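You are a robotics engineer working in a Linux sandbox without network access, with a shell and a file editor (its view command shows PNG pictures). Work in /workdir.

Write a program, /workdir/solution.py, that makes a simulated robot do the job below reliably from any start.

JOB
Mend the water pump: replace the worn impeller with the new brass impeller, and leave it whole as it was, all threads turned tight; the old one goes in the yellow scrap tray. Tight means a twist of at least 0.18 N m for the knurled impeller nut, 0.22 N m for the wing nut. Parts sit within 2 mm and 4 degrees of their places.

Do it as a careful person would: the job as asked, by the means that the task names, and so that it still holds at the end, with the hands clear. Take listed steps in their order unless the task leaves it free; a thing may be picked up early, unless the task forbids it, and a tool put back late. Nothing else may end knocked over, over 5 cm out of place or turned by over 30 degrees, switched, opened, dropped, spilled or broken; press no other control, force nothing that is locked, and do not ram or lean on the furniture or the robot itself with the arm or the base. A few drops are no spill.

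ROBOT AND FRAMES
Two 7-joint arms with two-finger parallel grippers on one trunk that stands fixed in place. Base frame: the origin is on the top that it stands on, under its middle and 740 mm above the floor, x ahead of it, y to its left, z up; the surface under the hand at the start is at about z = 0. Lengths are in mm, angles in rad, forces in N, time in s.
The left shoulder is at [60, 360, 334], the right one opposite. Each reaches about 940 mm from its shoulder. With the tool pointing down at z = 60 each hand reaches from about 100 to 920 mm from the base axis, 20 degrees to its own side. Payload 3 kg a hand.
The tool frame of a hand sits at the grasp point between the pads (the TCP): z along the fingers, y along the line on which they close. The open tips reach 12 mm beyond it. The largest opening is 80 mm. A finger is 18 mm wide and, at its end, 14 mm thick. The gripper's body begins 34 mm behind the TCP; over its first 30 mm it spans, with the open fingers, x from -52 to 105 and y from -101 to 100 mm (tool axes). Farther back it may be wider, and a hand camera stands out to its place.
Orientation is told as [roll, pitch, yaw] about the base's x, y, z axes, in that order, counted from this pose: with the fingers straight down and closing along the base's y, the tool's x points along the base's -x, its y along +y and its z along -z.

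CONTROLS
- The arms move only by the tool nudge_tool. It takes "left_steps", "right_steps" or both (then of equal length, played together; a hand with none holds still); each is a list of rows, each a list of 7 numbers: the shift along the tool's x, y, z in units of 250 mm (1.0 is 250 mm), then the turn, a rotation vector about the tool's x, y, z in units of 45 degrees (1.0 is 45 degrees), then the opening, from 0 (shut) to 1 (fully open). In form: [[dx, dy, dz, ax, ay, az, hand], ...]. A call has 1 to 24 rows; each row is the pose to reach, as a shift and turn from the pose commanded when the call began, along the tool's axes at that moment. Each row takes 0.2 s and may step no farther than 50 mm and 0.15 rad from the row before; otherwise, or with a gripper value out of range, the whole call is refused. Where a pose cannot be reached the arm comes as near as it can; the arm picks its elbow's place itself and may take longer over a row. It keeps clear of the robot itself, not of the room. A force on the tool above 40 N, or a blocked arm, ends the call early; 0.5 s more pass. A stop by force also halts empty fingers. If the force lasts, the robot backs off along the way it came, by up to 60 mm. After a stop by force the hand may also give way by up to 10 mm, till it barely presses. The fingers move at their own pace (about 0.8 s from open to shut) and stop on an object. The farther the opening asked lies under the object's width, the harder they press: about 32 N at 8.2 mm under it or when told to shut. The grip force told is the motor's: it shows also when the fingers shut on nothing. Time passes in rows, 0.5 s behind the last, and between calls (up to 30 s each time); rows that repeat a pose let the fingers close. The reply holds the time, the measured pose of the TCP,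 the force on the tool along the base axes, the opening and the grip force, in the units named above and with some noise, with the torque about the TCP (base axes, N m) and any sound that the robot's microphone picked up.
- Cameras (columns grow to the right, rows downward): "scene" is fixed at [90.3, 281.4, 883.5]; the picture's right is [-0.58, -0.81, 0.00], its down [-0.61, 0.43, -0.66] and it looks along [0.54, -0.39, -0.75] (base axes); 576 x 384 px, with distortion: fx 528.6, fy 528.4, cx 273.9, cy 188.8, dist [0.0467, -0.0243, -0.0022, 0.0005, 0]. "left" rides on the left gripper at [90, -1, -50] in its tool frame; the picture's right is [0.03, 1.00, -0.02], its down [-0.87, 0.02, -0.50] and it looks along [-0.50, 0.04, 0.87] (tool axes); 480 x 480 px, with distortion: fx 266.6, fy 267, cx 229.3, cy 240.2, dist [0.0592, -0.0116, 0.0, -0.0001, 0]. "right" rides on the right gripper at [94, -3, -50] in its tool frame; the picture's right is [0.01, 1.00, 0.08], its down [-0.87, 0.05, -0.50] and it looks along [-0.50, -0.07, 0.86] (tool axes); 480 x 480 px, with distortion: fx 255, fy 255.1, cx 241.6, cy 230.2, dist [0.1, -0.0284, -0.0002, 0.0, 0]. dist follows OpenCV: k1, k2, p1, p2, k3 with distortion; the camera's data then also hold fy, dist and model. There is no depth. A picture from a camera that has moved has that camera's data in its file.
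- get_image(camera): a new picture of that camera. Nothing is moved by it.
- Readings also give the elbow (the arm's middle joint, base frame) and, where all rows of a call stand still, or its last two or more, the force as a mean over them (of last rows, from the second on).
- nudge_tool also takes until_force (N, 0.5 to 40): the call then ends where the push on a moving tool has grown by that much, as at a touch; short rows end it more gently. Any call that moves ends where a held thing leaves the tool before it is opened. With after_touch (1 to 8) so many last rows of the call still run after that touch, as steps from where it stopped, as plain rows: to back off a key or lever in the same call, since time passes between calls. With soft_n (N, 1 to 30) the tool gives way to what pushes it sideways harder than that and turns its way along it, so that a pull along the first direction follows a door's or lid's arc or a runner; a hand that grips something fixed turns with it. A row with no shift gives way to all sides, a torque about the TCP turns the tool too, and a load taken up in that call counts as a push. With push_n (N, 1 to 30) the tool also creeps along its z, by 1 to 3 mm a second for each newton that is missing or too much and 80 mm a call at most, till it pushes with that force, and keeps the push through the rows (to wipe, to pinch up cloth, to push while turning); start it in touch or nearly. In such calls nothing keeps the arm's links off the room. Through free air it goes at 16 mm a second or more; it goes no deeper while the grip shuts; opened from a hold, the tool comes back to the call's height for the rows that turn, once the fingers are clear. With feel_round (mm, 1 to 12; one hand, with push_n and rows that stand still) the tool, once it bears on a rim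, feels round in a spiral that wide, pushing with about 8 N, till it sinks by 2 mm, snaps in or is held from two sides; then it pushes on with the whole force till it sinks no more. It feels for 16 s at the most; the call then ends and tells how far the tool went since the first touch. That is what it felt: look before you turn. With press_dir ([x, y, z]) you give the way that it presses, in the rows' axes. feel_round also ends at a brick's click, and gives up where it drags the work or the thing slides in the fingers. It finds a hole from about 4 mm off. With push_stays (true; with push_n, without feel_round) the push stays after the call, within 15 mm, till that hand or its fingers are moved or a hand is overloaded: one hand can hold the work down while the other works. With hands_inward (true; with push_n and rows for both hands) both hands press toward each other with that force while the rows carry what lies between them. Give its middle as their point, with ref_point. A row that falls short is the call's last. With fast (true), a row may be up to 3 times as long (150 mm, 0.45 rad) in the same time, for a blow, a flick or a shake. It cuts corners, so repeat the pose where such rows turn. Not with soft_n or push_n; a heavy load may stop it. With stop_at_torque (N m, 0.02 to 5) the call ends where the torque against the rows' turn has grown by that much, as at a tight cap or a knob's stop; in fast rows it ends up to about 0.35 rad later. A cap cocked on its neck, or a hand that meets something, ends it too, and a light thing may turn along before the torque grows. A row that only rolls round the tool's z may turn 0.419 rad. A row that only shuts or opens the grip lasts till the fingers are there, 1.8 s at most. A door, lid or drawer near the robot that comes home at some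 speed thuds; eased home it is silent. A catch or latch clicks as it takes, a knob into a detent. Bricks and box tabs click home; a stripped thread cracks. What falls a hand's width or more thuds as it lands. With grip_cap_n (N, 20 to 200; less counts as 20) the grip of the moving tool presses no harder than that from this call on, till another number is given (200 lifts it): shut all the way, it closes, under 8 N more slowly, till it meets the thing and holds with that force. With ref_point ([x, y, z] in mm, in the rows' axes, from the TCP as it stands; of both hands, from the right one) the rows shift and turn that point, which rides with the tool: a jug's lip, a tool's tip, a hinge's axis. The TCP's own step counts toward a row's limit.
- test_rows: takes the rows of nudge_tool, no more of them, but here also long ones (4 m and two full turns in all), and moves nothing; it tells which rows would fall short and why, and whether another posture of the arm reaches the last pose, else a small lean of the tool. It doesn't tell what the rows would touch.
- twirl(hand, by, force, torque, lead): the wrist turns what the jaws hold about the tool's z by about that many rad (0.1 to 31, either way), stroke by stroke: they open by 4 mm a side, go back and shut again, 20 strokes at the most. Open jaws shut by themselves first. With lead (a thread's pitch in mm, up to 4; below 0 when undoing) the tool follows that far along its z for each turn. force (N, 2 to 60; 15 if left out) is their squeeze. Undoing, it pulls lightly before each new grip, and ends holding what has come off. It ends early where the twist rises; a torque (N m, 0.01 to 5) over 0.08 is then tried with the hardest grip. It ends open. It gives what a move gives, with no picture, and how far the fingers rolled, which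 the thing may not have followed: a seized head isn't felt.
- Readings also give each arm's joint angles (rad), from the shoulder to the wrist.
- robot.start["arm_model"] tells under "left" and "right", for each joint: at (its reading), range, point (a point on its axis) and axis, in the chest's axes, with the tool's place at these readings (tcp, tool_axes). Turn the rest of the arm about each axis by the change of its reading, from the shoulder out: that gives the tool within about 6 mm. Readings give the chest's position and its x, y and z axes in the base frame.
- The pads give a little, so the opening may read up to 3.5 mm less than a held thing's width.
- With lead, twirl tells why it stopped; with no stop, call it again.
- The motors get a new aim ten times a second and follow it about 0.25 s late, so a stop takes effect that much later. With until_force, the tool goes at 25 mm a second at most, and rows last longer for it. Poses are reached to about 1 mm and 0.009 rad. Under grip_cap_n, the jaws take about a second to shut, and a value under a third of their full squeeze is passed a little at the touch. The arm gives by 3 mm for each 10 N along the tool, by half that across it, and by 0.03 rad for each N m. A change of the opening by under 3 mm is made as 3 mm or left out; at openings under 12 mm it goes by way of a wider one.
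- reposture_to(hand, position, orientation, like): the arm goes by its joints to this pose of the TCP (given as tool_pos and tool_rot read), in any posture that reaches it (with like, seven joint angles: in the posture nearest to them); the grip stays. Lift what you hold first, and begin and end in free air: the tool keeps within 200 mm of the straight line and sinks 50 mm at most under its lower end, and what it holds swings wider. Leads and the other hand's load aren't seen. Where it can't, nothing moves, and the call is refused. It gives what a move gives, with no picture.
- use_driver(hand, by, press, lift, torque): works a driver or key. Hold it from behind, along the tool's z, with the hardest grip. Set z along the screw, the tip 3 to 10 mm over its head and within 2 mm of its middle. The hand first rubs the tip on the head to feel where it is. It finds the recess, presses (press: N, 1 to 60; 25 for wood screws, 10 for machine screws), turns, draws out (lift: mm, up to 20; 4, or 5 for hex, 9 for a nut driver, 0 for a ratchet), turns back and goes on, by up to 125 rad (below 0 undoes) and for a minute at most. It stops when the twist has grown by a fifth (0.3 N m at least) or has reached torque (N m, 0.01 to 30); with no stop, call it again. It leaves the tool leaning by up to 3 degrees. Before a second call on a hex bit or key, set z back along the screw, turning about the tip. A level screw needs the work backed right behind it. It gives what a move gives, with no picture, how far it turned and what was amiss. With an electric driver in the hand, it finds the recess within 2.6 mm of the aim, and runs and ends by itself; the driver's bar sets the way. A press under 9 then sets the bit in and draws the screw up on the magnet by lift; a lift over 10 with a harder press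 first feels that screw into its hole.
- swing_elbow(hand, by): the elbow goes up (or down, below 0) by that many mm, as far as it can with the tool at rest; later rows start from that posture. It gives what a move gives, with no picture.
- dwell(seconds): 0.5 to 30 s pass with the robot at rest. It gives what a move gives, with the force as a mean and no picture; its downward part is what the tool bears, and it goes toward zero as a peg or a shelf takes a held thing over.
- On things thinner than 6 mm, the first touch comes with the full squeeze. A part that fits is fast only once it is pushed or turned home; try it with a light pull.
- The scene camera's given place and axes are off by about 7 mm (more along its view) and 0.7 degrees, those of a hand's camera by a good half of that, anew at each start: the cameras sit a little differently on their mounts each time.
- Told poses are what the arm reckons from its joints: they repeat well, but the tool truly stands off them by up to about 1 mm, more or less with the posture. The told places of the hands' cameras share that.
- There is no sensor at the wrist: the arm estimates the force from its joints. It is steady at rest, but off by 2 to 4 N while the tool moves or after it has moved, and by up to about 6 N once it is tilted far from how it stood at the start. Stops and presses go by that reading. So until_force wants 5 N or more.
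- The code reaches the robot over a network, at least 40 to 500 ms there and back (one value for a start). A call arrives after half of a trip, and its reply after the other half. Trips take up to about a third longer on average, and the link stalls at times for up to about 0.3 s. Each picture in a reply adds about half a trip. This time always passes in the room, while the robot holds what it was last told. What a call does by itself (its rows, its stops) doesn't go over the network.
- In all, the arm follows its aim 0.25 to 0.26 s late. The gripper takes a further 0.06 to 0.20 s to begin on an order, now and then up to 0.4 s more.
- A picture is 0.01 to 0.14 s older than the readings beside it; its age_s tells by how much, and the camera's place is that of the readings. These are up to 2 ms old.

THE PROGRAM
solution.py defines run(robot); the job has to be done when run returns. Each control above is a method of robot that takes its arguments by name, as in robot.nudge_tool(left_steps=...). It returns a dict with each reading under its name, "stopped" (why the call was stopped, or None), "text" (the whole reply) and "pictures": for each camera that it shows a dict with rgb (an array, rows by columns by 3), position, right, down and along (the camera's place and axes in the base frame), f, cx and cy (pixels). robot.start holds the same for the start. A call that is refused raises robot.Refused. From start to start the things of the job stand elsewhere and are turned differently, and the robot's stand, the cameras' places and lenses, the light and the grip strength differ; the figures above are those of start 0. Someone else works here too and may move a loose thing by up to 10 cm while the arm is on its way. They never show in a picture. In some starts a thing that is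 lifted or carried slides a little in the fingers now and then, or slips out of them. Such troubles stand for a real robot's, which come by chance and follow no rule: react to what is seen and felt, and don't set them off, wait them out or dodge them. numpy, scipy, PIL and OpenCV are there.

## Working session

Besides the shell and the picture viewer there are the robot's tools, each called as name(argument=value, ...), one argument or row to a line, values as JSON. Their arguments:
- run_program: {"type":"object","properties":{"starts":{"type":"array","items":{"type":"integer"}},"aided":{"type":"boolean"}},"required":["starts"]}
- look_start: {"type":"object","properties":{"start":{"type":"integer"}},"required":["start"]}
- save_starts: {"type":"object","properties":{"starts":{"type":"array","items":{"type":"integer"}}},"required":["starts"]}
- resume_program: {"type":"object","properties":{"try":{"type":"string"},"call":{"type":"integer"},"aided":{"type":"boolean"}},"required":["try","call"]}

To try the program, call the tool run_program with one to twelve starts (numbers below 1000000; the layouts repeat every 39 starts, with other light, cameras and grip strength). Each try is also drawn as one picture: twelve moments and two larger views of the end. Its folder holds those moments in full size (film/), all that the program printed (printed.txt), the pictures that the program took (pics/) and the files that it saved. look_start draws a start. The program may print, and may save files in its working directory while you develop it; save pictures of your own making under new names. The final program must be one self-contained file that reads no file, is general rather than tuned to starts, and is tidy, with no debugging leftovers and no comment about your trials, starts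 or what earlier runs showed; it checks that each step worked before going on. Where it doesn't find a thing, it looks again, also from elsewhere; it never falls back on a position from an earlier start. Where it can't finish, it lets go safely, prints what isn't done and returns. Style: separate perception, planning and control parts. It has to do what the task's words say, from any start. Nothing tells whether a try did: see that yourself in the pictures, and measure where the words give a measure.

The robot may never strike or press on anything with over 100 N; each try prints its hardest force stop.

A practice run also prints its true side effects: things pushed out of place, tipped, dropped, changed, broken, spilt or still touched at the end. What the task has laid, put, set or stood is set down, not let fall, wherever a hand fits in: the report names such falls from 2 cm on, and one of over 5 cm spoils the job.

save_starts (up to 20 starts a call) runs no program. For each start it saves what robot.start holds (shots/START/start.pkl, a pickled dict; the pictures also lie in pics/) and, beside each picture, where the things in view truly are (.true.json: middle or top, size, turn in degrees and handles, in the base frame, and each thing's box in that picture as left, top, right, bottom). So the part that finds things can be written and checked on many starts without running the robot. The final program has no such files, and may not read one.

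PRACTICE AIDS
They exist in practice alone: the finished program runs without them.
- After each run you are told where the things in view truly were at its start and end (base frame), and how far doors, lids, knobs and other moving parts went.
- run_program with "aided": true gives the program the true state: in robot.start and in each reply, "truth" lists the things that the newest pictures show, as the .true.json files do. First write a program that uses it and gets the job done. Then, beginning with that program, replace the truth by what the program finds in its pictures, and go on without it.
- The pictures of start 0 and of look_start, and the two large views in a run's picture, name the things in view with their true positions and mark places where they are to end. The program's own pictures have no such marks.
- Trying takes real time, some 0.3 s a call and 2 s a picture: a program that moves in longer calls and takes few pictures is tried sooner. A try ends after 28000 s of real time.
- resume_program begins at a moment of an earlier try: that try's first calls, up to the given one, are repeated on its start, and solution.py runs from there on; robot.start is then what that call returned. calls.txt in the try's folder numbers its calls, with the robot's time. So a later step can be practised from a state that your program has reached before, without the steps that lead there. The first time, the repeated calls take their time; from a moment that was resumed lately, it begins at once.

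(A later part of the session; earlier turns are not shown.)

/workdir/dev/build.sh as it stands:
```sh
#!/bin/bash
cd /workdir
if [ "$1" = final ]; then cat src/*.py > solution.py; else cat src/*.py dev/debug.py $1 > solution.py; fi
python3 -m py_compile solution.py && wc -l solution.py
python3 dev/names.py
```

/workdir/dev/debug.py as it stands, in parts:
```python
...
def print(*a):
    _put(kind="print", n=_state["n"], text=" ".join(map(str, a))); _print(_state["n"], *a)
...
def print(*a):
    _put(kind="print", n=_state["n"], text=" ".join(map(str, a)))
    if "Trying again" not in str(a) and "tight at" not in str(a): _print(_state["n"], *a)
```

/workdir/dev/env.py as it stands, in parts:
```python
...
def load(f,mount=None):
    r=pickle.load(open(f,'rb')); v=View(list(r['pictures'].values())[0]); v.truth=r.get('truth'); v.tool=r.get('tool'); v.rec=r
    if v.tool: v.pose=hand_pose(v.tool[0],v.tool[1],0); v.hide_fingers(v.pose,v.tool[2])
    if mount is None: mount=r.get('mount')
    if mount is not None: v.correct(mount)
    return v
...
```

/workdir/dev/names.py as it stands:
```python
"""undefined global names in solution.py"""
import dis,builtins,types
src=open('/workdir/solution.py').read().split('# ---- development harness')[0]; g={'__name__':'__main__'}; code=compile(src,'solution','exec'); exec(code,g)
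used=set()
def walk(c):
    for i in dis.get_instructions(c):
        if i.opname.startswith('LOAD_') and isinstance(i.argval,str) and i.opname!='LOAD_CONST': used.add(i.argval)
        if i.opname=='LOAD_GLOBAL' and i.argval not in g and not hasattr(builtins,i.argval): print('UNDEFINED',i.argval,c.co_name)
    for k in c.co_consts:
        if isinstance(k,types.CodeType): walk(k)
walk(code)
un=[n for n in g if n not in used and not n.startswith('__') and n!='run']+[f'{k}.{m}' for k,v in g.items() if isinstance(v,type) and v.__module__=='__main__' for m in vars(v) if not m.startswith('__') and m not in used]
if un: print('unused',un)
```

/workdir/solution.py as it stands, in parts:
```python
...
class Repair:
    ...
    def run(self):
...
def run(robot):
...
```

run_program(
  starts=[200,201,202,203,204,205,206,207,208,209,210,211],
)

```text
start 200: the program ran to its end; ended at 1648 s after 832 calls; force stops 0; side effects: none; picture: runs/048_start200/film.png
truly, at the start (base frame, mm): new brass impeller middle [562.0, 323.0, 11.0], turned 83.0 degrees; pump inlet cover middle [757.0, 338.0, 172.0], turned -145.0 degrees; knurled impeller nut middle [757.0, 338.0, 172.0], turned -145.0 degrees; wing nut middle [818.0, 380.0, 169.0], turned 118.0 degrees; wing nut middle [696.0, 295.0, 168.0], turned -145.0 degrees; pan top [574.0, 99.0, 0.0], turned -127.0 degrees
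truly, at the end (base frame, mm): pump inlet cover middle [757.0, 338.0, 172.0], turned -146.0 degrees; knurled impeller nut middle [757.0, 338.0, 172.0], turned 5.0 degrees; wing nut middle [818.0, 380.0, 168.0], turned 68.0 degrees; wing nut middle [696.0, 295.0, 168.0], turned -137.0 degrees; worn impeller middle [575.0, 98.0, 14.0], turned -180.0 degrees; pan top [574.0, 99.0, 0.0], turned -127.0 degrees; yellow scrap tray middle [574.0, 99.0, 11.0], turned -127.0 degrees; leaflet middle [924.0, 171.0, 120.0], turned -154.0 degrees
The knurled nut is tight at 0.57 N m.
The first wing nut is tight at 0.76 N m.
Trying again, as the part slipped out of the fingers.
The second wing nut is tight at 0.67 N m.
The pump is mended.

start 201: the program ran to its end; ended at 1501 s after 782 calls; force stops 0; side effects: none; picture: runs/048_start201/film.png
truly, at the start (base frame, mm): new brass impeller middle [457.0, 12.0, 7.0], turned 57.0 degrees; pump inlet cover middle [705.0, -71.0, 172.0], turned -173.0 degrees; knurled impeller nut middle [705.0, -71.0, 173.0], turned 7.0 degrees; wing nut middle [781.0, -62.0, 170.0], turned -42.0 degrees; wing nut middle [630.0, -80.0, 168.0], turned -173.0 degrees; pan top [418.0, -178.0, -4.0], turned -173.0 degrees
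truly, at the end (base frame, mm): new brass impeller middle [706.0, -71.0, 146.0], turned 7.0 degrees; pump inlet cover middle [706.0, -70.0, 172.0], turned -173.0 degrees; knurled impeller nut middle [705.0, -71.0, 172.0], turned 20.0 degrees; wing nut middle [781.0, -62.0, 168.0], turned -25.0 degrees; wing nut middle [630.0, -80.0, 168.0], turned 164.0 degrees; worn impeller middle [416.0, -179.0, 11.0], turned 180.0 degrees; pan top [418.0, -178.0, -4.0], turned -173.0 degrees; yellow scrap tray middle [418.0, -178.0, 6.0], turned -173.0 degrees
The knurled nut is tight at 0.39 N m.
The first wing nut is tight at 0.88 N m.
The second wing nut is tight at 0.74 N m.
The pump is mended.

start 202: the program ran to its end; ended at 1431 s after 777 calls; force stops 0; side effects: none; picture: runs/048_start202/film.png
truly, at the start (base frame, mm): new brass impeller middle [473.0, 116.0, 7.0], turned -10.0 degrees; pump inlet cover middle [714.0, 52.0, 170.0], turned -166.0 degrees; knurled impeller nut middle [714.0, 52.0, 170.0], turned -166.0 degrees; wing nut middle [787.0, 71.0, 168.0], turned 65.0 degrees; wing nut middle [642.0, 34.0, 168.0], turned -77.0 degrees; pan top [441.0, -115.0, -4.0], turned -123.0 degrees
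truly, at the end (base frame, mm): pump inlet cover middle [715.0, 52.0, 170.0], turned -166.0 degrees; wing nut middle [787.0, 71.0, 166.0], turned 19.0 degrees; wing nut middle [642.0, 34.0, 166.0], turned -171.0 degrees; worn impeller middle [441.0, -118.0, 11.0], turned 180.0 degrees; pan top [441.0, -115.0, -4.0], turned -123.0 degrees; yellow scrap tray middle [441.0, -115.0, 7.0], turned -123.0 degrees; leaflet middle [816.0, -214.0, 121.0], turned -170.0 degrees
Trying again, as the arm met something.
Trying again, as the arm met something.
Trying again, as the arm met something.
Trying again, as the arm met something.
The knurled nut is tight at 0.34 N m.
The first wing nut is tight at 0.84 N m.
The second wing nut is tight at 0.89 N m.
The pump is mended.

start 203: the program ran to its end; ended at 1279 s after 635 calls; force stops 0; side effects: none; picture: runs/048_start203/film.png
truly, at the start (base frame, mm): new brass impeller middle [471.0, 48.0, 11.0], turned -100.0 degrees; pump inlet cover middle [739.0, -4.0, 169.0], turned -170.0 degrees; knurled impeller nut middle [739.0, -4.0, 170.0], turned -100.0 degrees; wing nut middle [811.0, 9.0, 166.0], turned 138.0 degrees; wing nut middle [667.0, -17.0, 167.0], turned 91.0 degrees; pan top [552.0, -94.0, 0.0], turned -176.0 degrees; leaflet middle [793.0, -279.0, 137.0], turned -171.0 degrees
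truly, at the end (base frame, mm): pump inlet cover middle [739.0, -5.0, 169.0], turned -170.0 degrees; knurled impeller nut middle [739.0, -4.0, 169.0], turned -30.0 degrees; wing nut middle [811.0, 9.0, 165.0], turned -12.0 degrees; wing nut middle [667.0, -17.0, 165.0], turned 129.0 degrees; worn impeller middle [554.0, -96.0, 15.0], turned 150.0 degrees; pan top [552.0, -94.0, 0.0], turned -176.0 degrees; yellow scrap tray middle [552.0, -94.0, 12.0], turned -176.0 degrees; leaflet middle [793.0, -279.0, 137.0], turned -171.0 degrees
The knurled nut is tight at 0.54 N m.
The first wing nut is tight at 0.70 N m.
The second wing nut is tight at 0.67 N m.
The pump is mended.

start 204: the program ran to its end; ended at 1607 s after 809 calls; force stops 0; side effects: none; picture: runs/048_start204/film.png
truly, at the start (base frame, mm): new brass impeller middle [453.0, -13.0, 4.0], turned -28.0 degrees; pump inlet cover middle [706.0, -111.0, 163.0], turned -177.0 degrees; knurled impeller nut middle [706.0, -111.0, 163.0], turned 5.0 degrees; wing nut middle [779.0, -107.0, 159.0], turned -177.0 degrees; wing nut middle [633.0, -115.0, 160.0], turned 132.0 degrees; pan top [383.0, -200.0, -6.0], turned -176.0 degrees
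truly, at the end (base frame, mm): new brass impeller middle [706.0, -111.0, 138.0], turned -57.0 degrees; pump inlet cover middle [706.0, -111.0, 163.0], turned -177.0 degrees; knurled impeller nut middle [706.0, -111.0, 163.0], turned -66.0 degrees; wing nut middle [779.0, -107.0, 159.0], turned 163.0 degrees; wing nut middle [633.0, -115.0, 159.0], turned -4.0 degrees; worn impeller middle [382.0, -201.0, 9.0], turned -180.0 degrees; pan top [383.0, -200.0, -6.0], turned -176.0 degrees; yellow scrap tray middle [383.0, -200.0, 6.0], turned -176.0 degrees
The knurled nut is tight at 0.50 N m.
The first wing nut is tight at 0.92 N m.
The second wing nut is tight at 0.76 N m.
The pump is mended.

start 205: the program ran to its end; ended at 1508 s after 851 calls; force stops 0; side effects: none; picture: runs/048_start205/film.png
truly, at the start (base frame, mm): new brass impeller middle [507.0, 29.0, 7.0], turned 72.0 degrees; pump inlet cover middle [712.0, 17.0, 153.0], turned -167.0 degrees; knurled impeller nut middle [712.0, 17.0, 152.0], turned -167.0 degrees; wing nut middle [778.0, 33.0, 150.0], turned -135.0 degrees; wing nut middle [647.0, 2.0, 150.0], turned -7.0 degrees; pan top [425.0, -145.0, -2.0], turned -154.0 degrees; leaflet middle [797.0, -214.0, 122.0], turned -166.0 degrees; yellow scrap tray middle [425.0, -145.0, 9.0], turned -154.0 degrees
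truly, at the end (base frame, mm): pump inlet cover middle [713.0, 17.0, 153.0], turned -167.0 degrees; knurled impeller nut middle [712.0, 17.0, 152.0], turned 55.0 degrees; wing nut middle [778.0, 33.0, 149.0], turned 132.0 degrees; wing nut middle [647.0, 2.0, 149.0], turned -37.0 degrees; worn impeller middle [426.0, -146.0, 11.0], turned 165.0 degrees; pan top [425.0, -145.0, -2.0], turned -154.0 degrees; yellow scrap tray middle [425.0, -145.0, 9.0], turned -154.0 degrees; leaflet middle [797.0, -214.0, 122.0], turned -166.0 degrees
The knurled nut is tight at 0.27 N m.
The first wing nut is tight at 0.73 N m.
The second wing nut is tight at 0.60 N m.
The pump is mended.

start 206: the program ran to its end; ended at 1550 s after 781 calls; force stops 0; side effects: none; picture: runs/048_start206/film.png
truly, at the start (base frame, mm): new brass impeller middle [569.0, -4.0, 12.0], turned 179.0 degrees; pump inlet cover middle [712.0, -21.0, 179.0], turned -167.0 degrees; knurled impeller nut middle [712.0, -21.0, 179.0], turned -33.0 degrees; wing nut middle [787.0, -4.0, 175.0], turned -167.0 degrees; wing nut middle [638.0, -39.0, 176.0], turned 125.0 degrees; pan top [395.0, -109.0, 1.0], turned -161.0 degrees; leaflet middle [761.0, -296.0, 140.0], turned -168.0 degrees
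truly, at the end (base frame, mm): new brass impeller middle [712.0, -22.0, 153.0], turned -106.0 degrees; pump inlet cover middle [712.0, -22.0, 179.0], turned -167.0 degrees; knurled impeller nut middle [712.0, -21.0, 179.0], turned -76.0 degrees; wing nut middle [787.0, -4.0, 175.0], turned -16.0 degrees; wing nut middle [638.0, -39.0, 175.0], turned 177.0 degrees; worn impeller middle [395.0, -110.0, 16.0], turned 180.0 degrees; pan top [395.0, -109.0, 1.0], turned -161.0 degrees; yellow scrap tray middle [395.0, -109.0, 13.0], turned -161.0 degrees
The knurled nut is tight at 0.30 N m.
The first wing nut is tight at 0.97 N m.
The second wing nut is tight at 0.85 N m.
The pump is mended.

start 207: the program ran to its end; ended at 1205 s after 642 calls; force stops 0; side effects: none; picture: runs/048_start207/film.png
truly, at the start (base frame, mm): new brass impeller middle [420.0, -165.0, 7.0], turned 85.0 degrees; pump inlet cover middle [615.0, -292.0, 158.0], turned 172.0 degrees; knurled impeller nut middle [615.0, -292.0, 157.0], turned 172.0 degrees; wing nut middle [683.0, -302.0, 155.0], turned 25.0 degrees; wing nut middle [546.0, -283.0, 154.0], turned 172.0 degrees; pan top [320.0, -337.0, -2.0], turned -178.0 degrees; leaflet middle [569.0, -562.0, 132.0], turned 175.0 degrees; yellow scrap tray middle [320.0, -337.0, 9.0], turned -178.0 degrees
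truly, at the end (base frame, mm): new brass impeller middle [615.0, -292.0, 134.0], turned 52.0 degrees; pump inlet cover middle [615.0, -292.0, 158.0], turned 172.0 degrees; knurled impeller nut middle [615.0, -292.0, 157.0], turned -137.0 degrees; wing nut middle [683.0, -302.0, 153.0], turned 123.0 degrees; wing nut middle [546.0, -283.0, 153.0], turned 154.0 degrees; worn impeller middle [336.0, -336.0, 11.0], turned 150.0 degrees; pan top [320.0, -337.0, -2.0], turned -178.0 degrees; yellow scrap tray middle [320.0, -337.0, 9.0], turned -178.0 degrees; leaflet middle [569.0, -562.0, 132.0], turned 175.0 degrees
The knurled nut is tight at 0.27 N m.
The first wing nut is tight at 0.69 N m.
The second wing nut is tight at 0.76 N m.
The pump is mended.

start 208: the program ran to its end; ended at 1425 s after 765 calls; force stops 0; side effects: none; picture: runs/048_start208/film.png
truly, at the start (base frame, mm): new brass impeller middle [661.0, 7.0, 6.0], turned -18.0 degrees; pump inlet cover middle [681.0, -153.0, 170.0], turned -178.0 degrees; knurled impeller nut middle [681.0, -153.0, 170.0], turned -178.0 degrees; wing nut middle [757.0, -151.0, 166.0], turned -178.0 degrees; wing nut middle [606.0, -155.0, 167.0], turned 114.0 degrees; pan top [398.0, -169.0, -5.0], turned -165.0 degrees; leaflet middle [606.0, -432.0, 134.0], turned -179.0 degrees
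truly, at the end (base frame, mm): new brass impeller middle [681.0, -153.0, 144.0], turned -118.0 degrees; pump inlet cover middle [681.0, -153.0, 170.0], turned -178.0 degrees; wing nut middle [757.0, -151.0, 166.0], turned -27.0 degrees; wing nut middle [606.0, -155.0, 166.0], turned 147.0 degrees; worn impeller middle [398.0, -171.0, 10.0], turned -168.0 degrees; pan top [398.0, -169.0, -5.0], turned -165.0 degrees; yellow scrap tray middle [398.0, -169.0, 6.0], turned -165.0 degrees; leaflet middle [606.0, -432.0, 134.0], turned -179.0 degrees
The knurled nut is tight at 0.56 N m.
The first wing nut is tight at 0.69 N m.
The second wing nut is tight at 0.97 N m.
The pump is mended.

start 209: the program ran to its end; ended at 1841 s after 798 calls; force stops 1, the hardest at 40 N; side effects: none; picture: runs/048_start209/film.png
truly, at the start (base frame, mm): new brass impeller middle [513.0, -112.0, 13.0], turned 175.0 degrees; pump inlet cover middle [614.0, -258.0, 177.0], turned 178.0 degrees; knurled impeller nut middle [614.0, -258.0, 179.0], turned 164.0 degrees; wing nut middle [689.0, -261.0, 173.0], turned 178.0 degrees; wing nut middle [539.0, -255.0, 173.0], turned 178.0 degrees; pan top [334.0, -190.0, 2.0], turned 165.0 degrees; leaflet middle [663.0, -516.0, 137.0], turned -180.0 degrees
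truly, at the end (base frame, mm): new brass impeller middle [614.0, -258.0, 151.0], turned 178.0 degrees; pump inlet cover middle [614.0, -257.0, 177.0], turned 178.0 degrees; knurled impeller nut middle [614.0, -258.0, 177.0], turned -85.0 degrees; wing nut middle [689.0, -261.0, 173.0], turned -69.0 degrees; wing nut middle [539.0, -255.0, 173.0], turned -84.0 degrees; worn impeller middle [334.0, -193.0, 17.0], turned -122.0 degrees; pan top [334.0, -192.0, 3.0], turned 164.0 degrees; yellow scrap tray middle [334.0, -192.0, 14.0], turned 164.0 degrees
Trying again, as the part slipped out of the fingers.
Trying again, as the arm met something.
The knurled nut is tight at 0.54 N m.
The first wing nut is tight at 0.90 N m.
The second wing nut is tight at 0.74 N m.
The pump is mended.

start 210: the program ran to its end; ended at 1442 s after 736 calls; force stops 0; side effects: none; picture: runs/048_start210/film.png
truly, at the start (base frame, mm): new brass impeller middle [471.0, 21.0, 14.0], turned -13.0 degrees; pump inlet cover middle [617.0, -107.0, 178.0], turned -179.0 degrees; knurled impeller nut middle [617.0, -107.0, 178.0], turned -57.0 degrees; wing nut middle [692.0, -105.0, 174.0], turned -83.0 degrees; wing nut middle [542.0, -108.0, 174.0], turned 49.0 degrees; pan top [394.0, -132.0, 4.0], turned -169.0 degrees; leaflet middle [665.0, -373.0, 131.0], turned -173.0 degrees
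truly, at the end (base frame, mm): new brass impeller middle [617.0, -107.0, 152.0], turned -59.0 degrees; pump inlet cover middle [617.0, -107.0, 178.0], turned -178.0 degrees; knurled impeller nut middle [617.0, -107.0, 177.0], turned -145.0 degrees; wing nut middle [692.0, -105.0, 173.0], turned 38.0 degrees; wing nut middle [542.0, -108.0, 173.0], turned -129.0 degrees; worn impeller middle [393.0, -131.0, 19.0], turned 165.0 degrees; pan top [394.0, -132.0, 4.0], turned -169.0 degrees; yellow scrap tray middle [394.0, -132.0, 16.0], turned -169.0 degrees; leaflet middle [665.0, -373.0, 131.0], turned -173.0 degrees
The knurled nut is tight at 0.45 N m.
The first wing nut is tight at 0.74 N m.
The second wing nut is tight at 0.82 N m.
The pump is mended.

start 211: the program ran to its end; ended at 1433 s after 693 calls; force stops 0; side effects: none; picture: runs/048_start211/film.png
truly, at the start (base frame, mm): new brass impeller middle [449.0, -65.0, 14.0], turned 99.0 degrees; pump inlet cover middle [607.0, -156.0, 174.0], turned 176.0 degrees; knurled impeller nut middle [607.0, -156.0, 174.0], turned 150.0 degrees; wing nut middle [680.0, -161.0, 171.0], turned -78.0 degrees; wing nut middle [534.0, -151.0, 171.0], turned 31.0 degrees; pan top [400.0, -207.0, 3.0], turned 168.0 degrees; leaflet middle [549.0, -431.0, 142.0], turned 176.0 degrees
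truly, at the end (base frame, mm): new brass impeller middle [607.0, -156.0, 148.0], turned 56.0 degrees; pump inlet cover middle [608.0, -155.0, 174.0], turned 176.0 degrees; knurled impeller nut middle [607.0, -156.0, 173.0], turned 81.0 degrees; wing nut middle [680.0, -161.0, 169.0], turned -100.0 degrees; wing nut middle [534.0, -151.0, 169.0], turned -101.0 degrees; worn impeller middle [399.0, -208.0, 17.0], turned 135.0 degrees; pan top [400.0, -207.0, 3.0], turned 168.0 degrees; yellow scrap tray middle [400.0, -207.0, 13.0], turned 168.0 degrees; leaflet middle [549.0, -431.0, 142.0], turned 176.0 degrees
The knurled nut is tight at 0.39 N m.
The first wing nut is tight at 0.83 N m.
The second wing nut is tight at 0.49 N m.
The pump is mended.
```

```bash
cd /workdir; cmp solution.py runs/048_start200/solution.py && echo same-as-run; cat src/*.py | cmp - solution.py && echo same-as-src; ls -d runs/04[89]*; ls runs/048_start202 runs/048_start202/film; ls runs/048_start202/pics | wc -l; ls runs/048_start202/pics | head -8; ls runs/048_start202/pics | tail -4; head -5 runs/048_start202/calls.txt; cat runs/048_start202/printed.txt
```

```text
same-as-run
same-as-src
runs/048_start200
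runs/048_start201
runs/048_start202
runs/048_start203
runs/048_start204
runs/048_start205
runs/048_start206
runs/048_start207
runs/048_start208
runs/048_start209
runs/048_start210
runs/048_start211
runs/048_start202:
calls.txt
film
film.png
pics
printed.txt
solution.py

runs/048_start202/film:
00_0s.png
01_53s.png
02_91s.png
03_149s.png
04_232s.png
05_323s.png
06_510s.png
07_669s.png
08_825s.png
09_1020s.png
10_1194s.png
11_1431s.png
158
000_left.json
000_left.png
000_right.json
000_right.png
000_scene.json
000_scene.png
005_left.json
005_left.png
834_left.json
834_left.png
839_left.json
839_left.png
1 2.4 s reposture_to
2 5.4 s reposture_to
3 6.4 s nudge_tool
4 6.5 s get_image
5 9.9 s reposture_to
Trying again, as the arm met something.
Trying again, as the arm met something.
Trying again, as the arm met something.
Trying again, as the arm met something.
The knurled nut is tight at 0.34 N m.
The first wing nut is tight at 0.84 N m.
The second wing nut is tight at 0.89 N m.
The pump is mended.
```

View /workdir/runs/048_start202/film.png

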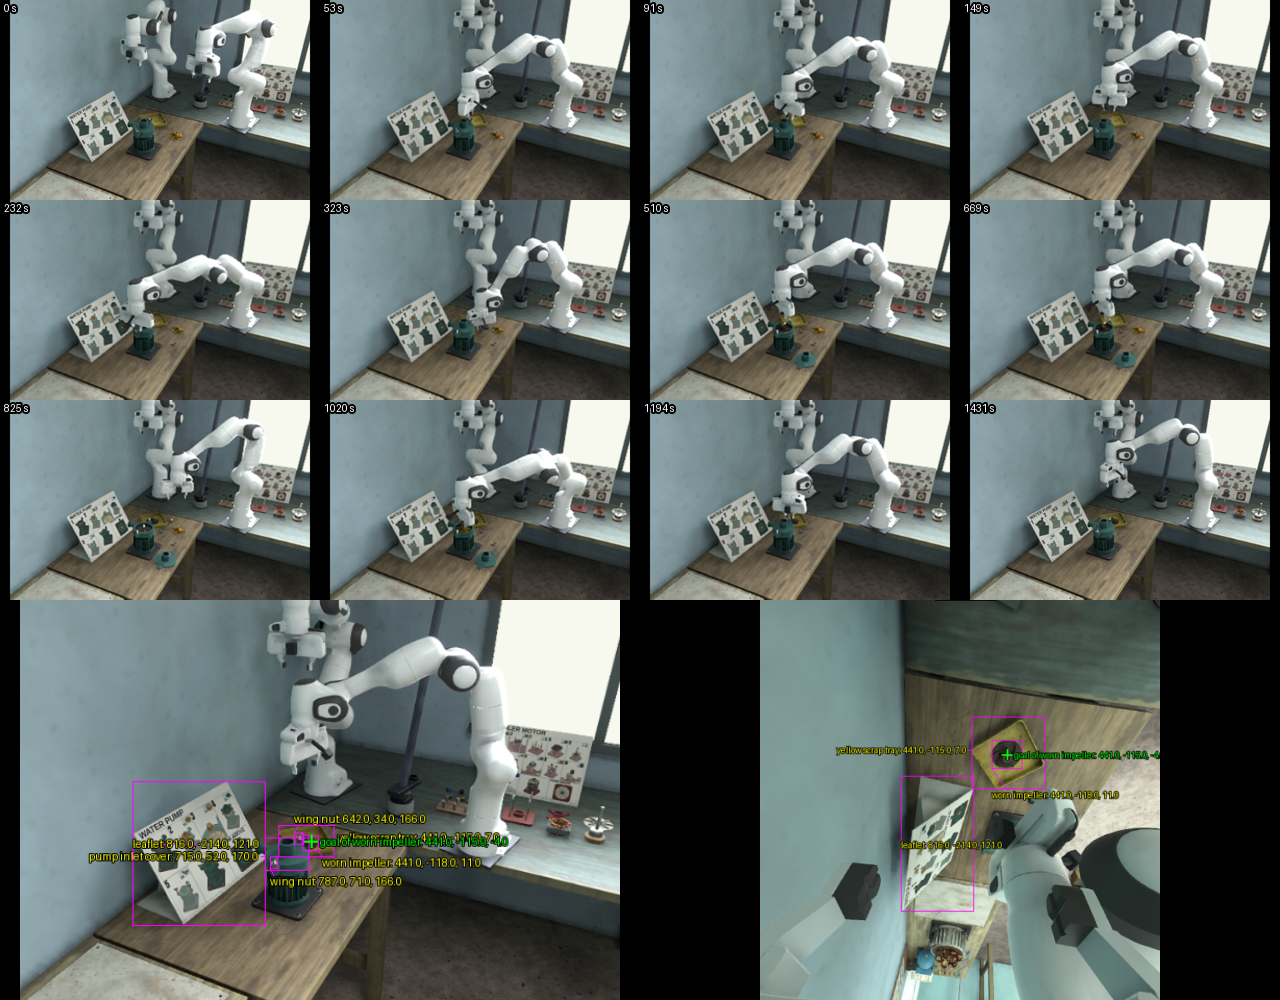

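View /workdir/runs/048_start209/film.png

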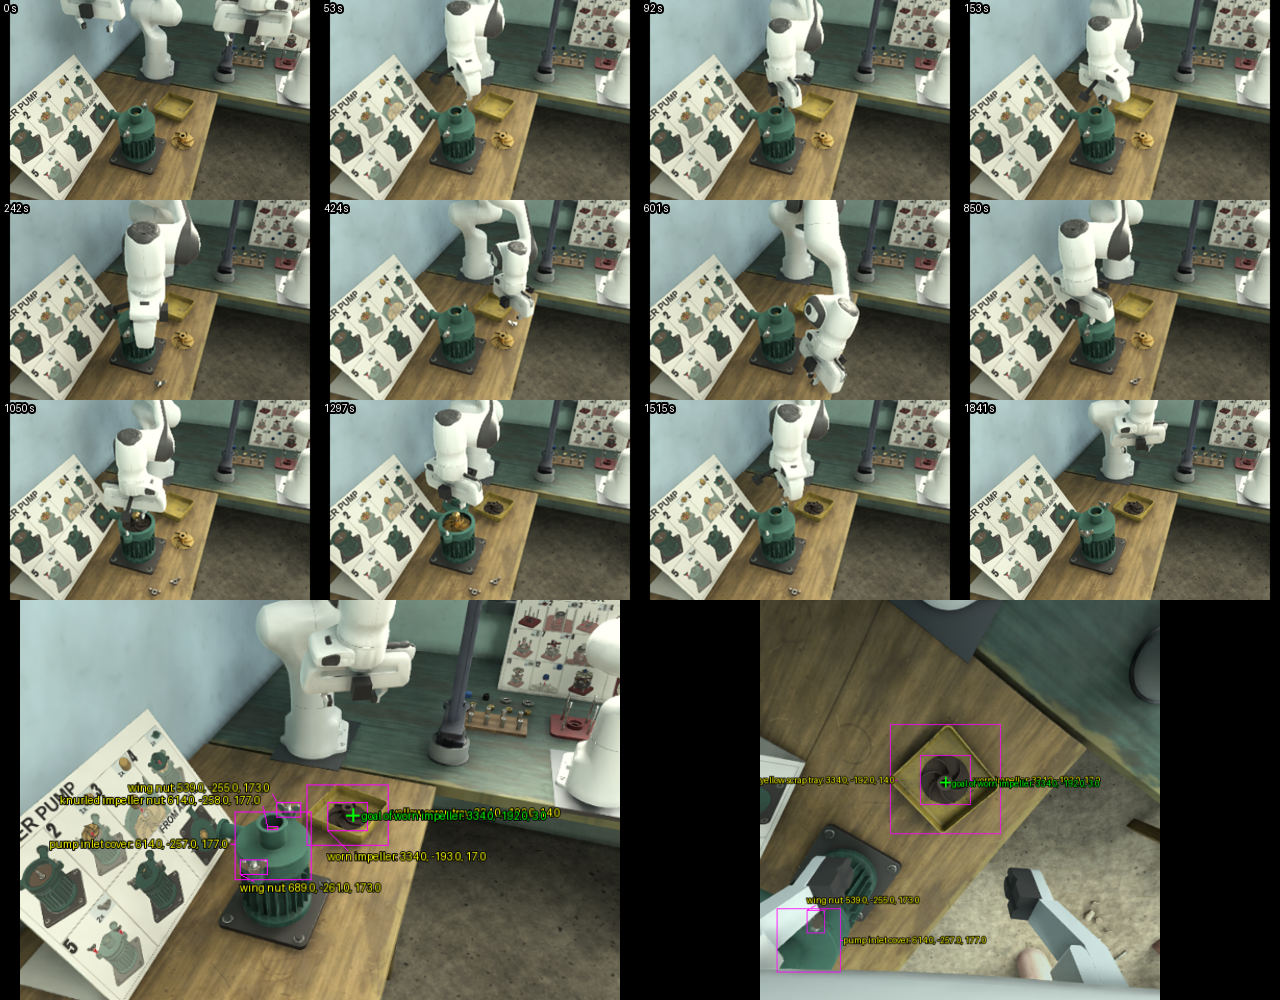

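```bash
cd /workdir/dev; cp ../solution.py final_048.py; cat ../runs/048_start202/pics/005_left.json; echo
cat > inside.py <<'E'
import sys, glob, json, numpy as np, cv2
def proj(c, p):
    A=np.array([c['right'],c['down'],c['along']]); l=(np.asarray(p,float)-c['position'])@A.T
    return l[...,:2]/l[...,2:]*c['f']+[c['cx'],c['cy']], l[...,2]
def tile(run, mid):
    s=mid[2]/155.; best=None
    for f in sorted(glob.glob(f'../runs/{run}/pics/*.png'), key=lambda f:int(f.split('/')[-1].split('_')[0])):
        if 'scene' in f: continue
        try: c=json.load(open(f[:-3]+'json'))
        except Exception: continue
        a=np.arange(40)*np.pi/20; pts=np.c_[28*np.cos(a),28*np.sin(a),0*a]+[mid[0],mid[1],mid[2]-30]
        px,d=proj(c,pts)
        if d.min()<30 or d.mean()>230 or px.min()<0 or px.max()>479: continue
        im=cv2.imread(f); v=im[px[:,1].astype(int),px[:,0].astype(int)].astype(float)
        if np.mean((v[:,2]>1.7*v[:,0])&(v[:,2]>60))>0.5: best=(f,im,c)
    if best is None: return np.zeros((320,320,3),np.uint8)
    f,im,c=best; p,d=proj(c,[mid[0],mid[1],mid[2]-20]); r=int(85*c['f']/d)
    t=cv2.resize(cv2.getRectSubPix(im,(2*r,2*r),tuple(map(float,p))),(320,320),interpolation=cv2.INTER_CUBIC)
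    cv2.putText(t,run[4:]+' '+f.split('/')[-1][:-4],(4,18),0,0.55,(255,255,255),2); return t
R=eval(sys.argv[2]); T=[tile(f'{sys.argv[1]}_start{k}',v) for k,v in R.items()]
while len(T)%4: T.append(T[0]*0)
cv2.imwrite(f'inside_{sys.argv[1]}.png',np.vstack([np.hstack(T[i:i+4]) for i in range(0,len(T),4)]))
E
python inside.py 048 "{200:(757,338,172),201:(705,-71,172),202:(714,52,170),203:(739,-4,169),204:(706,-111,163),205:(712,17,153),206:(712,-21,179),207:(615,-292,158),208:(681,-153,170),209:(614,-258,177),210:(617,-107,178),211:(607,-156,174)}"; ls -la inside_048.png
```

```text
{"position": [649.0, 84.4, 420.3], "right": [0.3747, 0.9268, -0.0269], "down": [0.7989, -0.308, 0.5167], "along": [0.4706, -0.2151, -0.8557], "f": 315.2, "cx": 225.6, "cy": 238.4, "fy": 313.6, "dist": [0.0577, -0.007, 0.0013, 0.0003, 0], "model": "radial", "age_s": 0.028}
-rw-r--r-- 1 agent agent 1830299 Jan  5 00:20 inside_048.png
```

View /workdir/dev/inside_048.png

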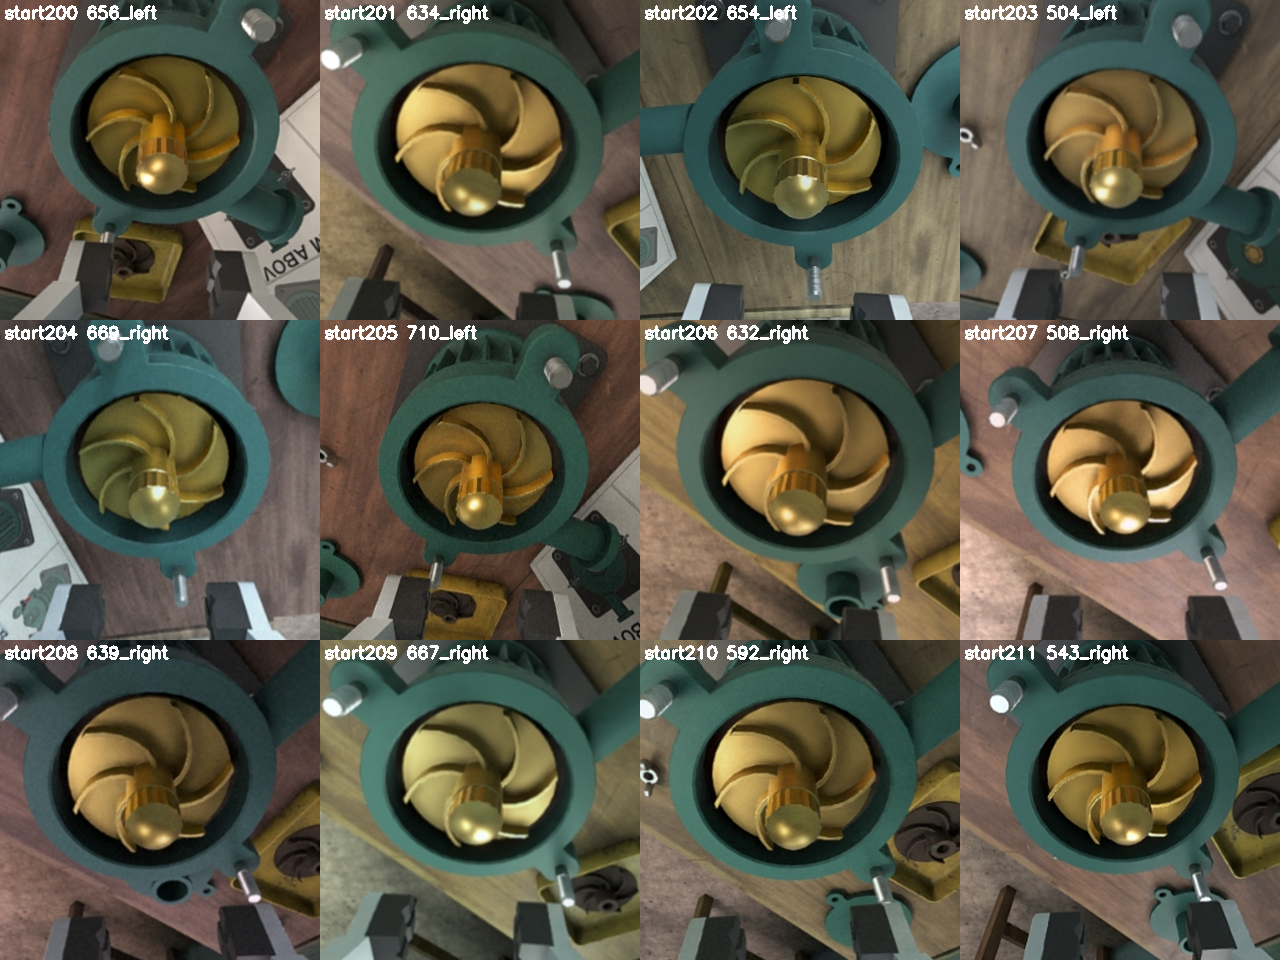

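```bash
cd /workdir/dev; ./build.sh
```

```text
2088 solution.py
```

run_program(
  starts=[202,209],
  aided=true,
)

```text
start 202: the program ran to its end; ended at 1307 s after 723 calls; force stops 0; side effects: none; picture: runs/049_start202/film.png
truly, at the start (base frame, mm): new brass impeller middle [473.0, 116.0, 7.0], turned -10.0 degrees; pump inlet cover middle [714.0, 52.0, 170.0], turned -166.0 degrees; knurled impeller nut middle [714.0, 52.0, 170.0], turned -166.0 degrees; wing nut middle [787.0, 71.0, 168.0], turned 65.0 degrees; wing nut middle [642.0, 34.0, 168.0], turned -77.0 degrees; pan top [441.0, -115.0, -4.0], turned -123.0 degrees
truly, at the end (base frame, mm): pump inlet cover middle [715.0, 52.0, 170.0], turned -166.0 degrees; wing nut middle [787.0, 71.0, 166.0], turned -159.0 degrees; wing nut middle [642.0, 34.0, 166.0], turned -171.0 degrees; worn impeller middle [442.0, -118.0, 11.0], turned 180.0 degrees; pan top [441.0, -115.0, -4.0], turned -123.0 degrees; yellow scrap tray middle [441.0, -115.0, 7.0], turned -123.0 degrees; leaflet middle [816.0, -214.0, 121.0], turned -170.0 degrees
722 The pump is mended.

start 209: the program ran to its end; ended at 1522 s after 712 calls; force stops 0; side effects: none; picture: runs/049_start209/film.png
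truly, at the start (base frame, mm): new brass impeller middle [513.0, -112.0, 13.0], turned 175.0 degrees; pump inlet cover middle [614.0, -258.0, 177.0], turned 178.0 degrees; knurled impeller nut middle [614.0, -258.0, 179.0], turned 164.0 degrees; wing nut middle [689.0, -261.0, 173.0], turned 178.0 degrees; wing nut middle [539.0, -255.0, 173.0], turned 178.0 degrees; pan top [334.0, -190.0, 2.0], turned 165.0 degrees; leaflet middle [663.0, -516.0, 137.0], turned -180.0 degrees
truly, at the end (base frame, mm): new brass impeller middle [614.0, -258.0, 151.0], turned 178.0 degrees; pump inlet cover middle [614.0, -257.0, 177.0], turned 178.0 degrees; knurled impeller nut middle [614.0, -258.0, 177.0], turned 52.0 degrees; wing nut middle [689.0, -261.0, 173.0], turned -72.0 degrees; wing nut middle [539.0, -255.0, 173.0], turned -46.0 degrees; worn impeller middle [335.0, -191.0, 17.0], turned -120.0 degrees; pan top [334.0, -190.0, 3.0], turned 165.0 degrees; yellow scrap tray middle [334.0, -190.0, 14.0], turned 165.0 degrees
711 The pump is mended.
```

```bash
cd /workdir/dev; cp final_048.py ../solution.py; python lg.py 049_start202 print; python lg.py 049_start209 print
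python - <<'E'
import json,glob
for run in ('048_start202','048_start209'):
    L=[l.split() for l in open(f'../runs/{run}/calls.txt')]
    P=sorted([f for f in glob.glob(f'../runs/{run}/pics/*.json') if '/000_' not in f],key=lambda f:int(f.split('/')[-1].split('_')[0]))
    G=[l for l in L if l[3]=='get_image']
    print(run,len(G),len(P)); last=0
    out=[]
    for g,p in zip(G,P):
        c=json.load(open(p)); out.append(f"{g[0]}(+{int(g[0])-last}) t{float(g[1]):.0f} {p.split('/')[-1][:3]} {[round(x) for x in c['position']]}"); last=int(g[0])
    for i in range(0,len(out),3): print(' | '.join(out[i:i+3]))
E
```

```text
543 PRINT The knurled nut is tight at 0.39 N m.
642 PRINT The first wing nut is tight at 0.77 N m.
717 PRINT The second wing nut is tight at 0.77 N m.
722 PRINT The pump is mended.
193 PRINT Trying again, as the part slipped out of the fingers.
510 PRINT The knurled nut is tight at 0.27 N m.
621 PRINT The first wing nut is tight at 0.76 N m.
706 PRINT The second wing nut is tight at 0.94 N m.
711 PRINT The pump is mended.
048_start202 76 76
4(+4) t6 005 [649, 84, 420] | 6(+2) t10 007 [426, -124, 379] | 8(+2) t12 010 [538, 40, 414]
10(+2) t15 012 [431, 211, 378] | 12(+2) t17 014 [572, 71, 414] | 14(+2) t20 017 [761, 143, 379]
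16(+2) t22 019 [595, 32, 414] | 18(+2) t25 022 [789, 36, 318] | 20(+2) t28 024 [746, 129, 292]
22(+2) t31 027 [651, 86, 318] | 24(+2) t34 029 [676, -14, 293] | 26(+2) t42 032 [553, 32, 285]
29(+3) t47 036 [718, 83, 284] | 69(+40) t145 090 [552, 32, 286] | 72(+3) t150 094 [718, 84, 284]
86(+14) t173 110 [476, 181, 74] | 95(+9) t184 120 [476, 182, 112] | 98(+3) t190 124 [698, 55, 284]
101(+3) t195 127 [856, 130, 284] | 141(+40) t292 175 [698, 57, 285] | 144(+3) t298 178 [856, 130, 284]
159(+15) t323 195 [548, 92, 74] | 168(+9) t335 204 [547, 92, 113] | 171(+3) t339 207 [788, 107, 284]
174(+3) t344 211 [625, 43, 284] | 189(+15) t372 227 [432, 67, 102] | 196(+7) t388 235 [433, 68, 102]
205(+9) t410 245 [801, 248, 103] | 214(+9) t422 254 [802, 247, 166] | 217(+3) t426 257 [787, 107, 284]
220(+3) t431 260 [625, 43, 285] | 350(+130) t684 399 [625, 43, 284] | 353(+3) t689 402 [787, 106, 284]
369(+16) t713 419 [436, 130, 76] | 382(+13) t738 432 [266, 15, 76] | 391(+9) t748 442 [265, 16, 109]
394(+3) t754 445 [626, 43, 284] | 397(+3) t759 448 [787, 107, 284] | 410(+13) t779 461 [476, -90, 336]
413(+3) t783 465 [412, -88, 336] | 418(+5) t792 470 [438, -27, 92] | 427(+9) t802 479 [438, -27, 134]
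432(+5) t811 484 [460, 205, 129] | 435(+3) t817 487 [585, 74, 314] | 437(+2) t820 489 [526, 222, 314]
439(+2) t822 491 [373, 179, 314] | 441(+2) t826 494 [400, 23, 314] | 444(+3) t832 497 [352, 42, 152]
448(+4) t839 501 [398, 165, 151] | 452(+4) t847 505 [480, 64, 151] | 466(+14) t870 520 [669, 131, 265]
477(+11) t888 531 [625, 43, 284] | 480(+3) t893 534 [787, 107, 284] | 485(+5) t902 539 [265, 17, 109]
496(+11) t920 551 [688, 139, 254] | 506(+10) t932 561 [787, 107, 284] | 509(+3) t938 564 [625, 43, 284]
593(+84) t1087 651 [787, 106, 285] | 596(+3) t1092 654 [625, 43, 284] | 601(+5) t1105 659 [783, 283, 168]
612(+11) t1121 670 [778, 116, 281] | 621(+9) t1134 680 [787, 106, 284] | 624(+3) t1139 683 [625, 43, 284]
629(+5) t1146 688 [476, 182, 112] | 640(+11) t1162 699 [616, 121, 255] | 650(+10) t1175 709 [718, 84, 284]
653(+3) t1180 712 [552, 31, 284] | 692(+39) t1277 753 [552, 31, 284] | 695(+3) t1282 756 [718, 83, 285]
700(+5) t1289 761 [548, 92, 112] | 711(+11) t1305 772 [740, 148, 255] | 721(+10) t1318 782 [699, 56, 284]
724(+3) t1323 785 [856, 129, 285] | 768(+44) t1414 831 [698, 56, 284] | 771(+3) t1420 834 [856, 130, 284]
776(+5) t1427 839 [439, -26, 133]
048_start209 92 92
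4(+4) t6 005 [536, -263, 424] | 6(+2) t10 007 [372, -13, 382] | 8(+2) t14 010 [451, -193, 416]
10(+2) t16 012 [312, -338, 382] | 12(+2) t19 015 [473, -226, 416] | 14(+2) t23 017 [642, -337, 382]
16(+2) t25 020 [512, -195, 408] | 18(+2) t28 022 [684, -260, 323] | 20(+2) t32 025 [620, -335, 298]
22(+2) t35 027 [543, -271, 323] | 24(+2) t39 030 [590, -184, 298] | 26(+2) t48 033 [456, -226, 294]
29(+3) t54 037 [594, -323, 294] | 76(+47) t186 101 [456, -226, 294] | 79(+3) t192 105 [595, -322, 294]
100(+21) t236 129 [695, -33, 324] | 102(+2) t239 131 [635, -176, 324] | 104(+2) t243 134 [771, -250, 324]
106(+2) t246 136 [859, -122, 325] | 109(+3) t282 140 [800, -140, 224] | 113(+4) t290 144 [692, -204, 224]
117(+4) t300 149 [691, -79, 208] | 137(+20) t362 172 [344, -2, 325] | 139(+2) t366 174 [333, -156, 325]
141(+2) t369 177 [486, -183, 325] | 143(+2) t373 179 [528, -34, 325] | 147(+4) t405 184 [478, -65, 133]
152(+5) t415 189 [397, -161, 134] | 157(+5) t425 195 [354, -43, 133] | 175(+18) t472 215 [342, -12, 324]
177(+2) t475 217 [330, -166, 324] | 179(+2) t479 219 [483, -194, 324] | 181(+2) t482 221 [527, -46, 324]
185(+4) t514 226 [459, -58, 134] | 190(+5) t525 231 [382, -157, 133] | 195(+5) t535 236 [335, -40, 134]
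219(+24) t607 263 [662, 5, 324] | 221(+2) t611 265 [611, -142, 324] | 223(+2) t614 267 [752, -207, 325]
225(+2) t618 269 [832, -73, 325] | 229(+4) t654 274 [780, -87, 135] | 234(+5) t664 279 [677, -158, 135]
239(+5) t674 284 [668, -33, 134] | 242(+3) t682 287 [609, -227, 294] | 245(+3) t688 291 [741, -331, 295]
310(+65) t850 360 [609, -227, 295] | 313(+3) t856 363 [741, -331, 295] | 328(+15) t888 378 [760, -217, 108]
337(+9) t902 388 [759, -217, 143] | 341(+4) t908 392 [668, -327, 295] | 344(+3) t914 395 [532, -226, 294]
359(+15) t942 411 [271, -362, 120] | 368(+9) t956 420 [272, -362, 184] | 371(+3) t961 423 [533, -225, 295]
374(+3) t968 426 [667, -327, 295] | 428(+54) t1085 482 [667, -327, 294] | 431(+3) t1091 485 [532, -225, 294]
447(+16) t1121 502 [337, -128, 86] | 456(+9) t1134 511 [336, -128, 117] | 459(+3) t1140 514 [532, -225, 295]
462(+3) t1146 517 [667, -327, 294] | 475(+13) t1170 531 [300, -204, 358] | 478(+3) t1175 534 [371, -213, 351]
481(+3) t1180 537 [375, -272, 102] | 490(+9) t1193 546 [375, -272, 143] | 495(+5) t1202 551 [480, -194, 139]
506(+11) t1221 562 [585, -340, 276] | 517(+11) t1242 574 [667, -327, 295] | 520(+3) t1248 577 [533, -226, 294]
525(+5) t1257 582 [388, -171, 118] | 536(+11) t1277 593 [568, -331, 264] | 546(+10) t1291 603 [668, -327, 295]
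549(+3) t1297 607 [533, -226, 294] | 605(+56) t1413 664 [532, -225, 294] | 608(+3) t1419 667 [667, -327, 295]
613(+5) t1429 672 [269, -362, 180] | 624(+11) t1449 684 [529, -250, 295] | 634(+10) t1465 694 [532, -226, 295]
637(+3) t1471 697 [667, -327, 294] | 642(+5) t1480 702 [760, -151, 134] | 653(+11) t1501 713 [496, -320, 280]
663(+10) t1517 724 [594, -323, 295] | 666(+3) t1523 727 [456, -226, 294] | 712(+46) t1651 774 [456, -226, 294]
715(+3) t1658 777 [594, -322, 294] | 721(+6) t1669 783 [761, -214, 146] | 732(+11) t1687 795 [653, -317, 293]
743(+11) t1704 806 [740, -331, 295] | 746(+3) t1710 809 [608, -227, 294] | 789(+43) t1822 853 [740, -331, 295]
792(+3) t1828 856 [609, -226, 294] | 797(+5) t1836 861 [255, -232, 143]
```

```bash
cd /workdir/dev; python - <<'E'
import cv2,numpy as np
def t(run,n,side):
    im=cv2.resize(cv2.imread(f'../runs/{run}/pics/{n}_{side}.png'),(360,360)); cv2.putText(im,f'{run[-3:]} {n}',(4,18),0,0.6,(255,255,255),2); return im
a=[t('048_start202',n,'left') for n in ('120','204','227','235','419','432','484','501')]
b=[t('048_start209',n,'right') for n in ('134','184','226','274')]
T=a+b
cv2.imwrite('a.png',np.vstack([np.hstack(T[i:i+4]) for i in range(0,12,4)]))
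E
sed -n '175,206p;354,383p' ../runs/048_start202/calls.txt | tr '\n' '|'; echo; sed -n '80,100p;117,137p;157,175p' ../runs/048_start209/calls.txt | tr '\n' '|'
```

```text
175 349.9 s reposture_to|176 351.0 s nudge_tool|177 352.4 s nudge_tool|178 354.0 s nudge_tool|179 354.8 s nudge_tool|180 355.6 s nudge_tool|181 357.4 s nudge_tool|182 359.0 s nudge_tool|183 361.2 s nudge_tool|184 362.6 s nudge_tool|185 364.0 s reposture_to|186 367.1 s nudge_tool|187 369.3 s nudge_tool|188 372.2 s nudge_tool|189 372.2 s get_image|190 373.3 s nudge_tool|191 374.1 s nudge_tool|192 375.5 s nudge_tool|193 376.4 s nudge_tool|194 379.8 s nudge_tool|195 388.4 s nudge_tool|196 388.5 s get_image|197 389.6 s nudge_tool|198 390.8 s nudge_tool|199 391.6 s nudge_tool|200 394.9 s nudge_tool|201 396.2 s nudge_tool|202 397.7 s reposture_to|203 401.1 s nudge_tool|204 409.7 s nudge_tool|205 409.8 s get_image|206 410.9 s nudge_tool|354 690.7 s nudge_tool|355 693.1 s reposture_to|356 694.0 s nudge_tool|357 695.6 s nudge_tool|358 697.0 s nudge_tool|359 697.8 s nudge_tool|360 698.6 s nudge_tool|361 699.6 s nudge_tool|362 701.2 s nudge_tool|363 702.4 s nudge_tool|364 703.6 s nudge_tool|365 704.7 s reposture_to|366 707.5 s nudge_tool|367 709.7 s nudge_tool|368 712.5 s nudge_tool|369 712.6 s get_image|370 713.8 s nudge_tool|371 715.1 s nudge_tool|372 715.9 s nudge_tool|373 719.4 s nudge_tool|374 721.2 s reposture_to|375 722.8 s nudge_tool|376 725.2 s nudge_tool|377 726.3 s nudge_tool|378 729.7 s nudge_tool|379 733.5 s reposture_to|380 735.3 s nudge_tool|381 737.3 s nudge_tool|382 737.6 s get_image|383 738.6 s nudge_tool|
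80 196.1 s nudge_tool|81 199.9 s reposture_to|82 201.3 s nudge_tool|83 203.5 s nudge_tool|84 205.2 s nudge_tool|85 206.2 s nudge_tool|86 207.3 s nudge_tool|87 208.6 s nudge_tool|88 210.4 s nudge_tool|89 211.9 s nudge_tool|90 214.2 s nudge_tool|91 217.0 s reposture_to|92 219.0 s nudge_tool|93 221.5 s nudge_tool|94 223.4 s nudge_tool|95 224.5 s nudge_tool|96 225.7 s nudge_tool|97 229.2 s nudge_tool|98 230.7 s nudge_tool|99 235.2 s reposture_to|100 235.5 s get_image|117 299.9 s get_image|118 305.5 s nudge_tool|119 309.2 s reposture_to|120 311.0 s nudge_tool|121 320.3 s nudge_tool|122 326.0 s nudge_tool|123 327.3 s nudge_tool|124 328.8 s nudge_tool|125 333.9 s nudge_tool|126 335.5 s reposture_to|127 338.3 s nudge_tool|128 341.3 s nudge_tool|129 344.7 s nudge_tool|130 347.8 s nudge_tool|131 349.1 s nudge_tool|132 350.7 s nudge_tool|133 353.6 s nudge_tool|134 358.2 s reposture_to|135 360.4 s nudge_tool|136 361.6 s nudge_tool|137 361.9 s get_image|157 425.1 s get_image|158 431.4 s nudge_tool|159 434.9 s reposture_to|160 436.1 s nudge_tool|161 438.6 s nudge_tool|162 441.2 s nudge_tool|163 446.6 s nudge_tool|164 448.4 s nudge_tool|165 450.4 s nudge_tool|166 454.0 s nudge_tool|167 455.8 s reposture_to|168 456.8 s nudge_tool|169 459.4 s nudge_tool|170 462.9 s nudge_tool|171 464.1 s nudge_tool|172 465.8 s nudge_tool|173 468.4 s nudge_tool|174 471.2 s reposture_to|175 471.6 s get_image|
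```

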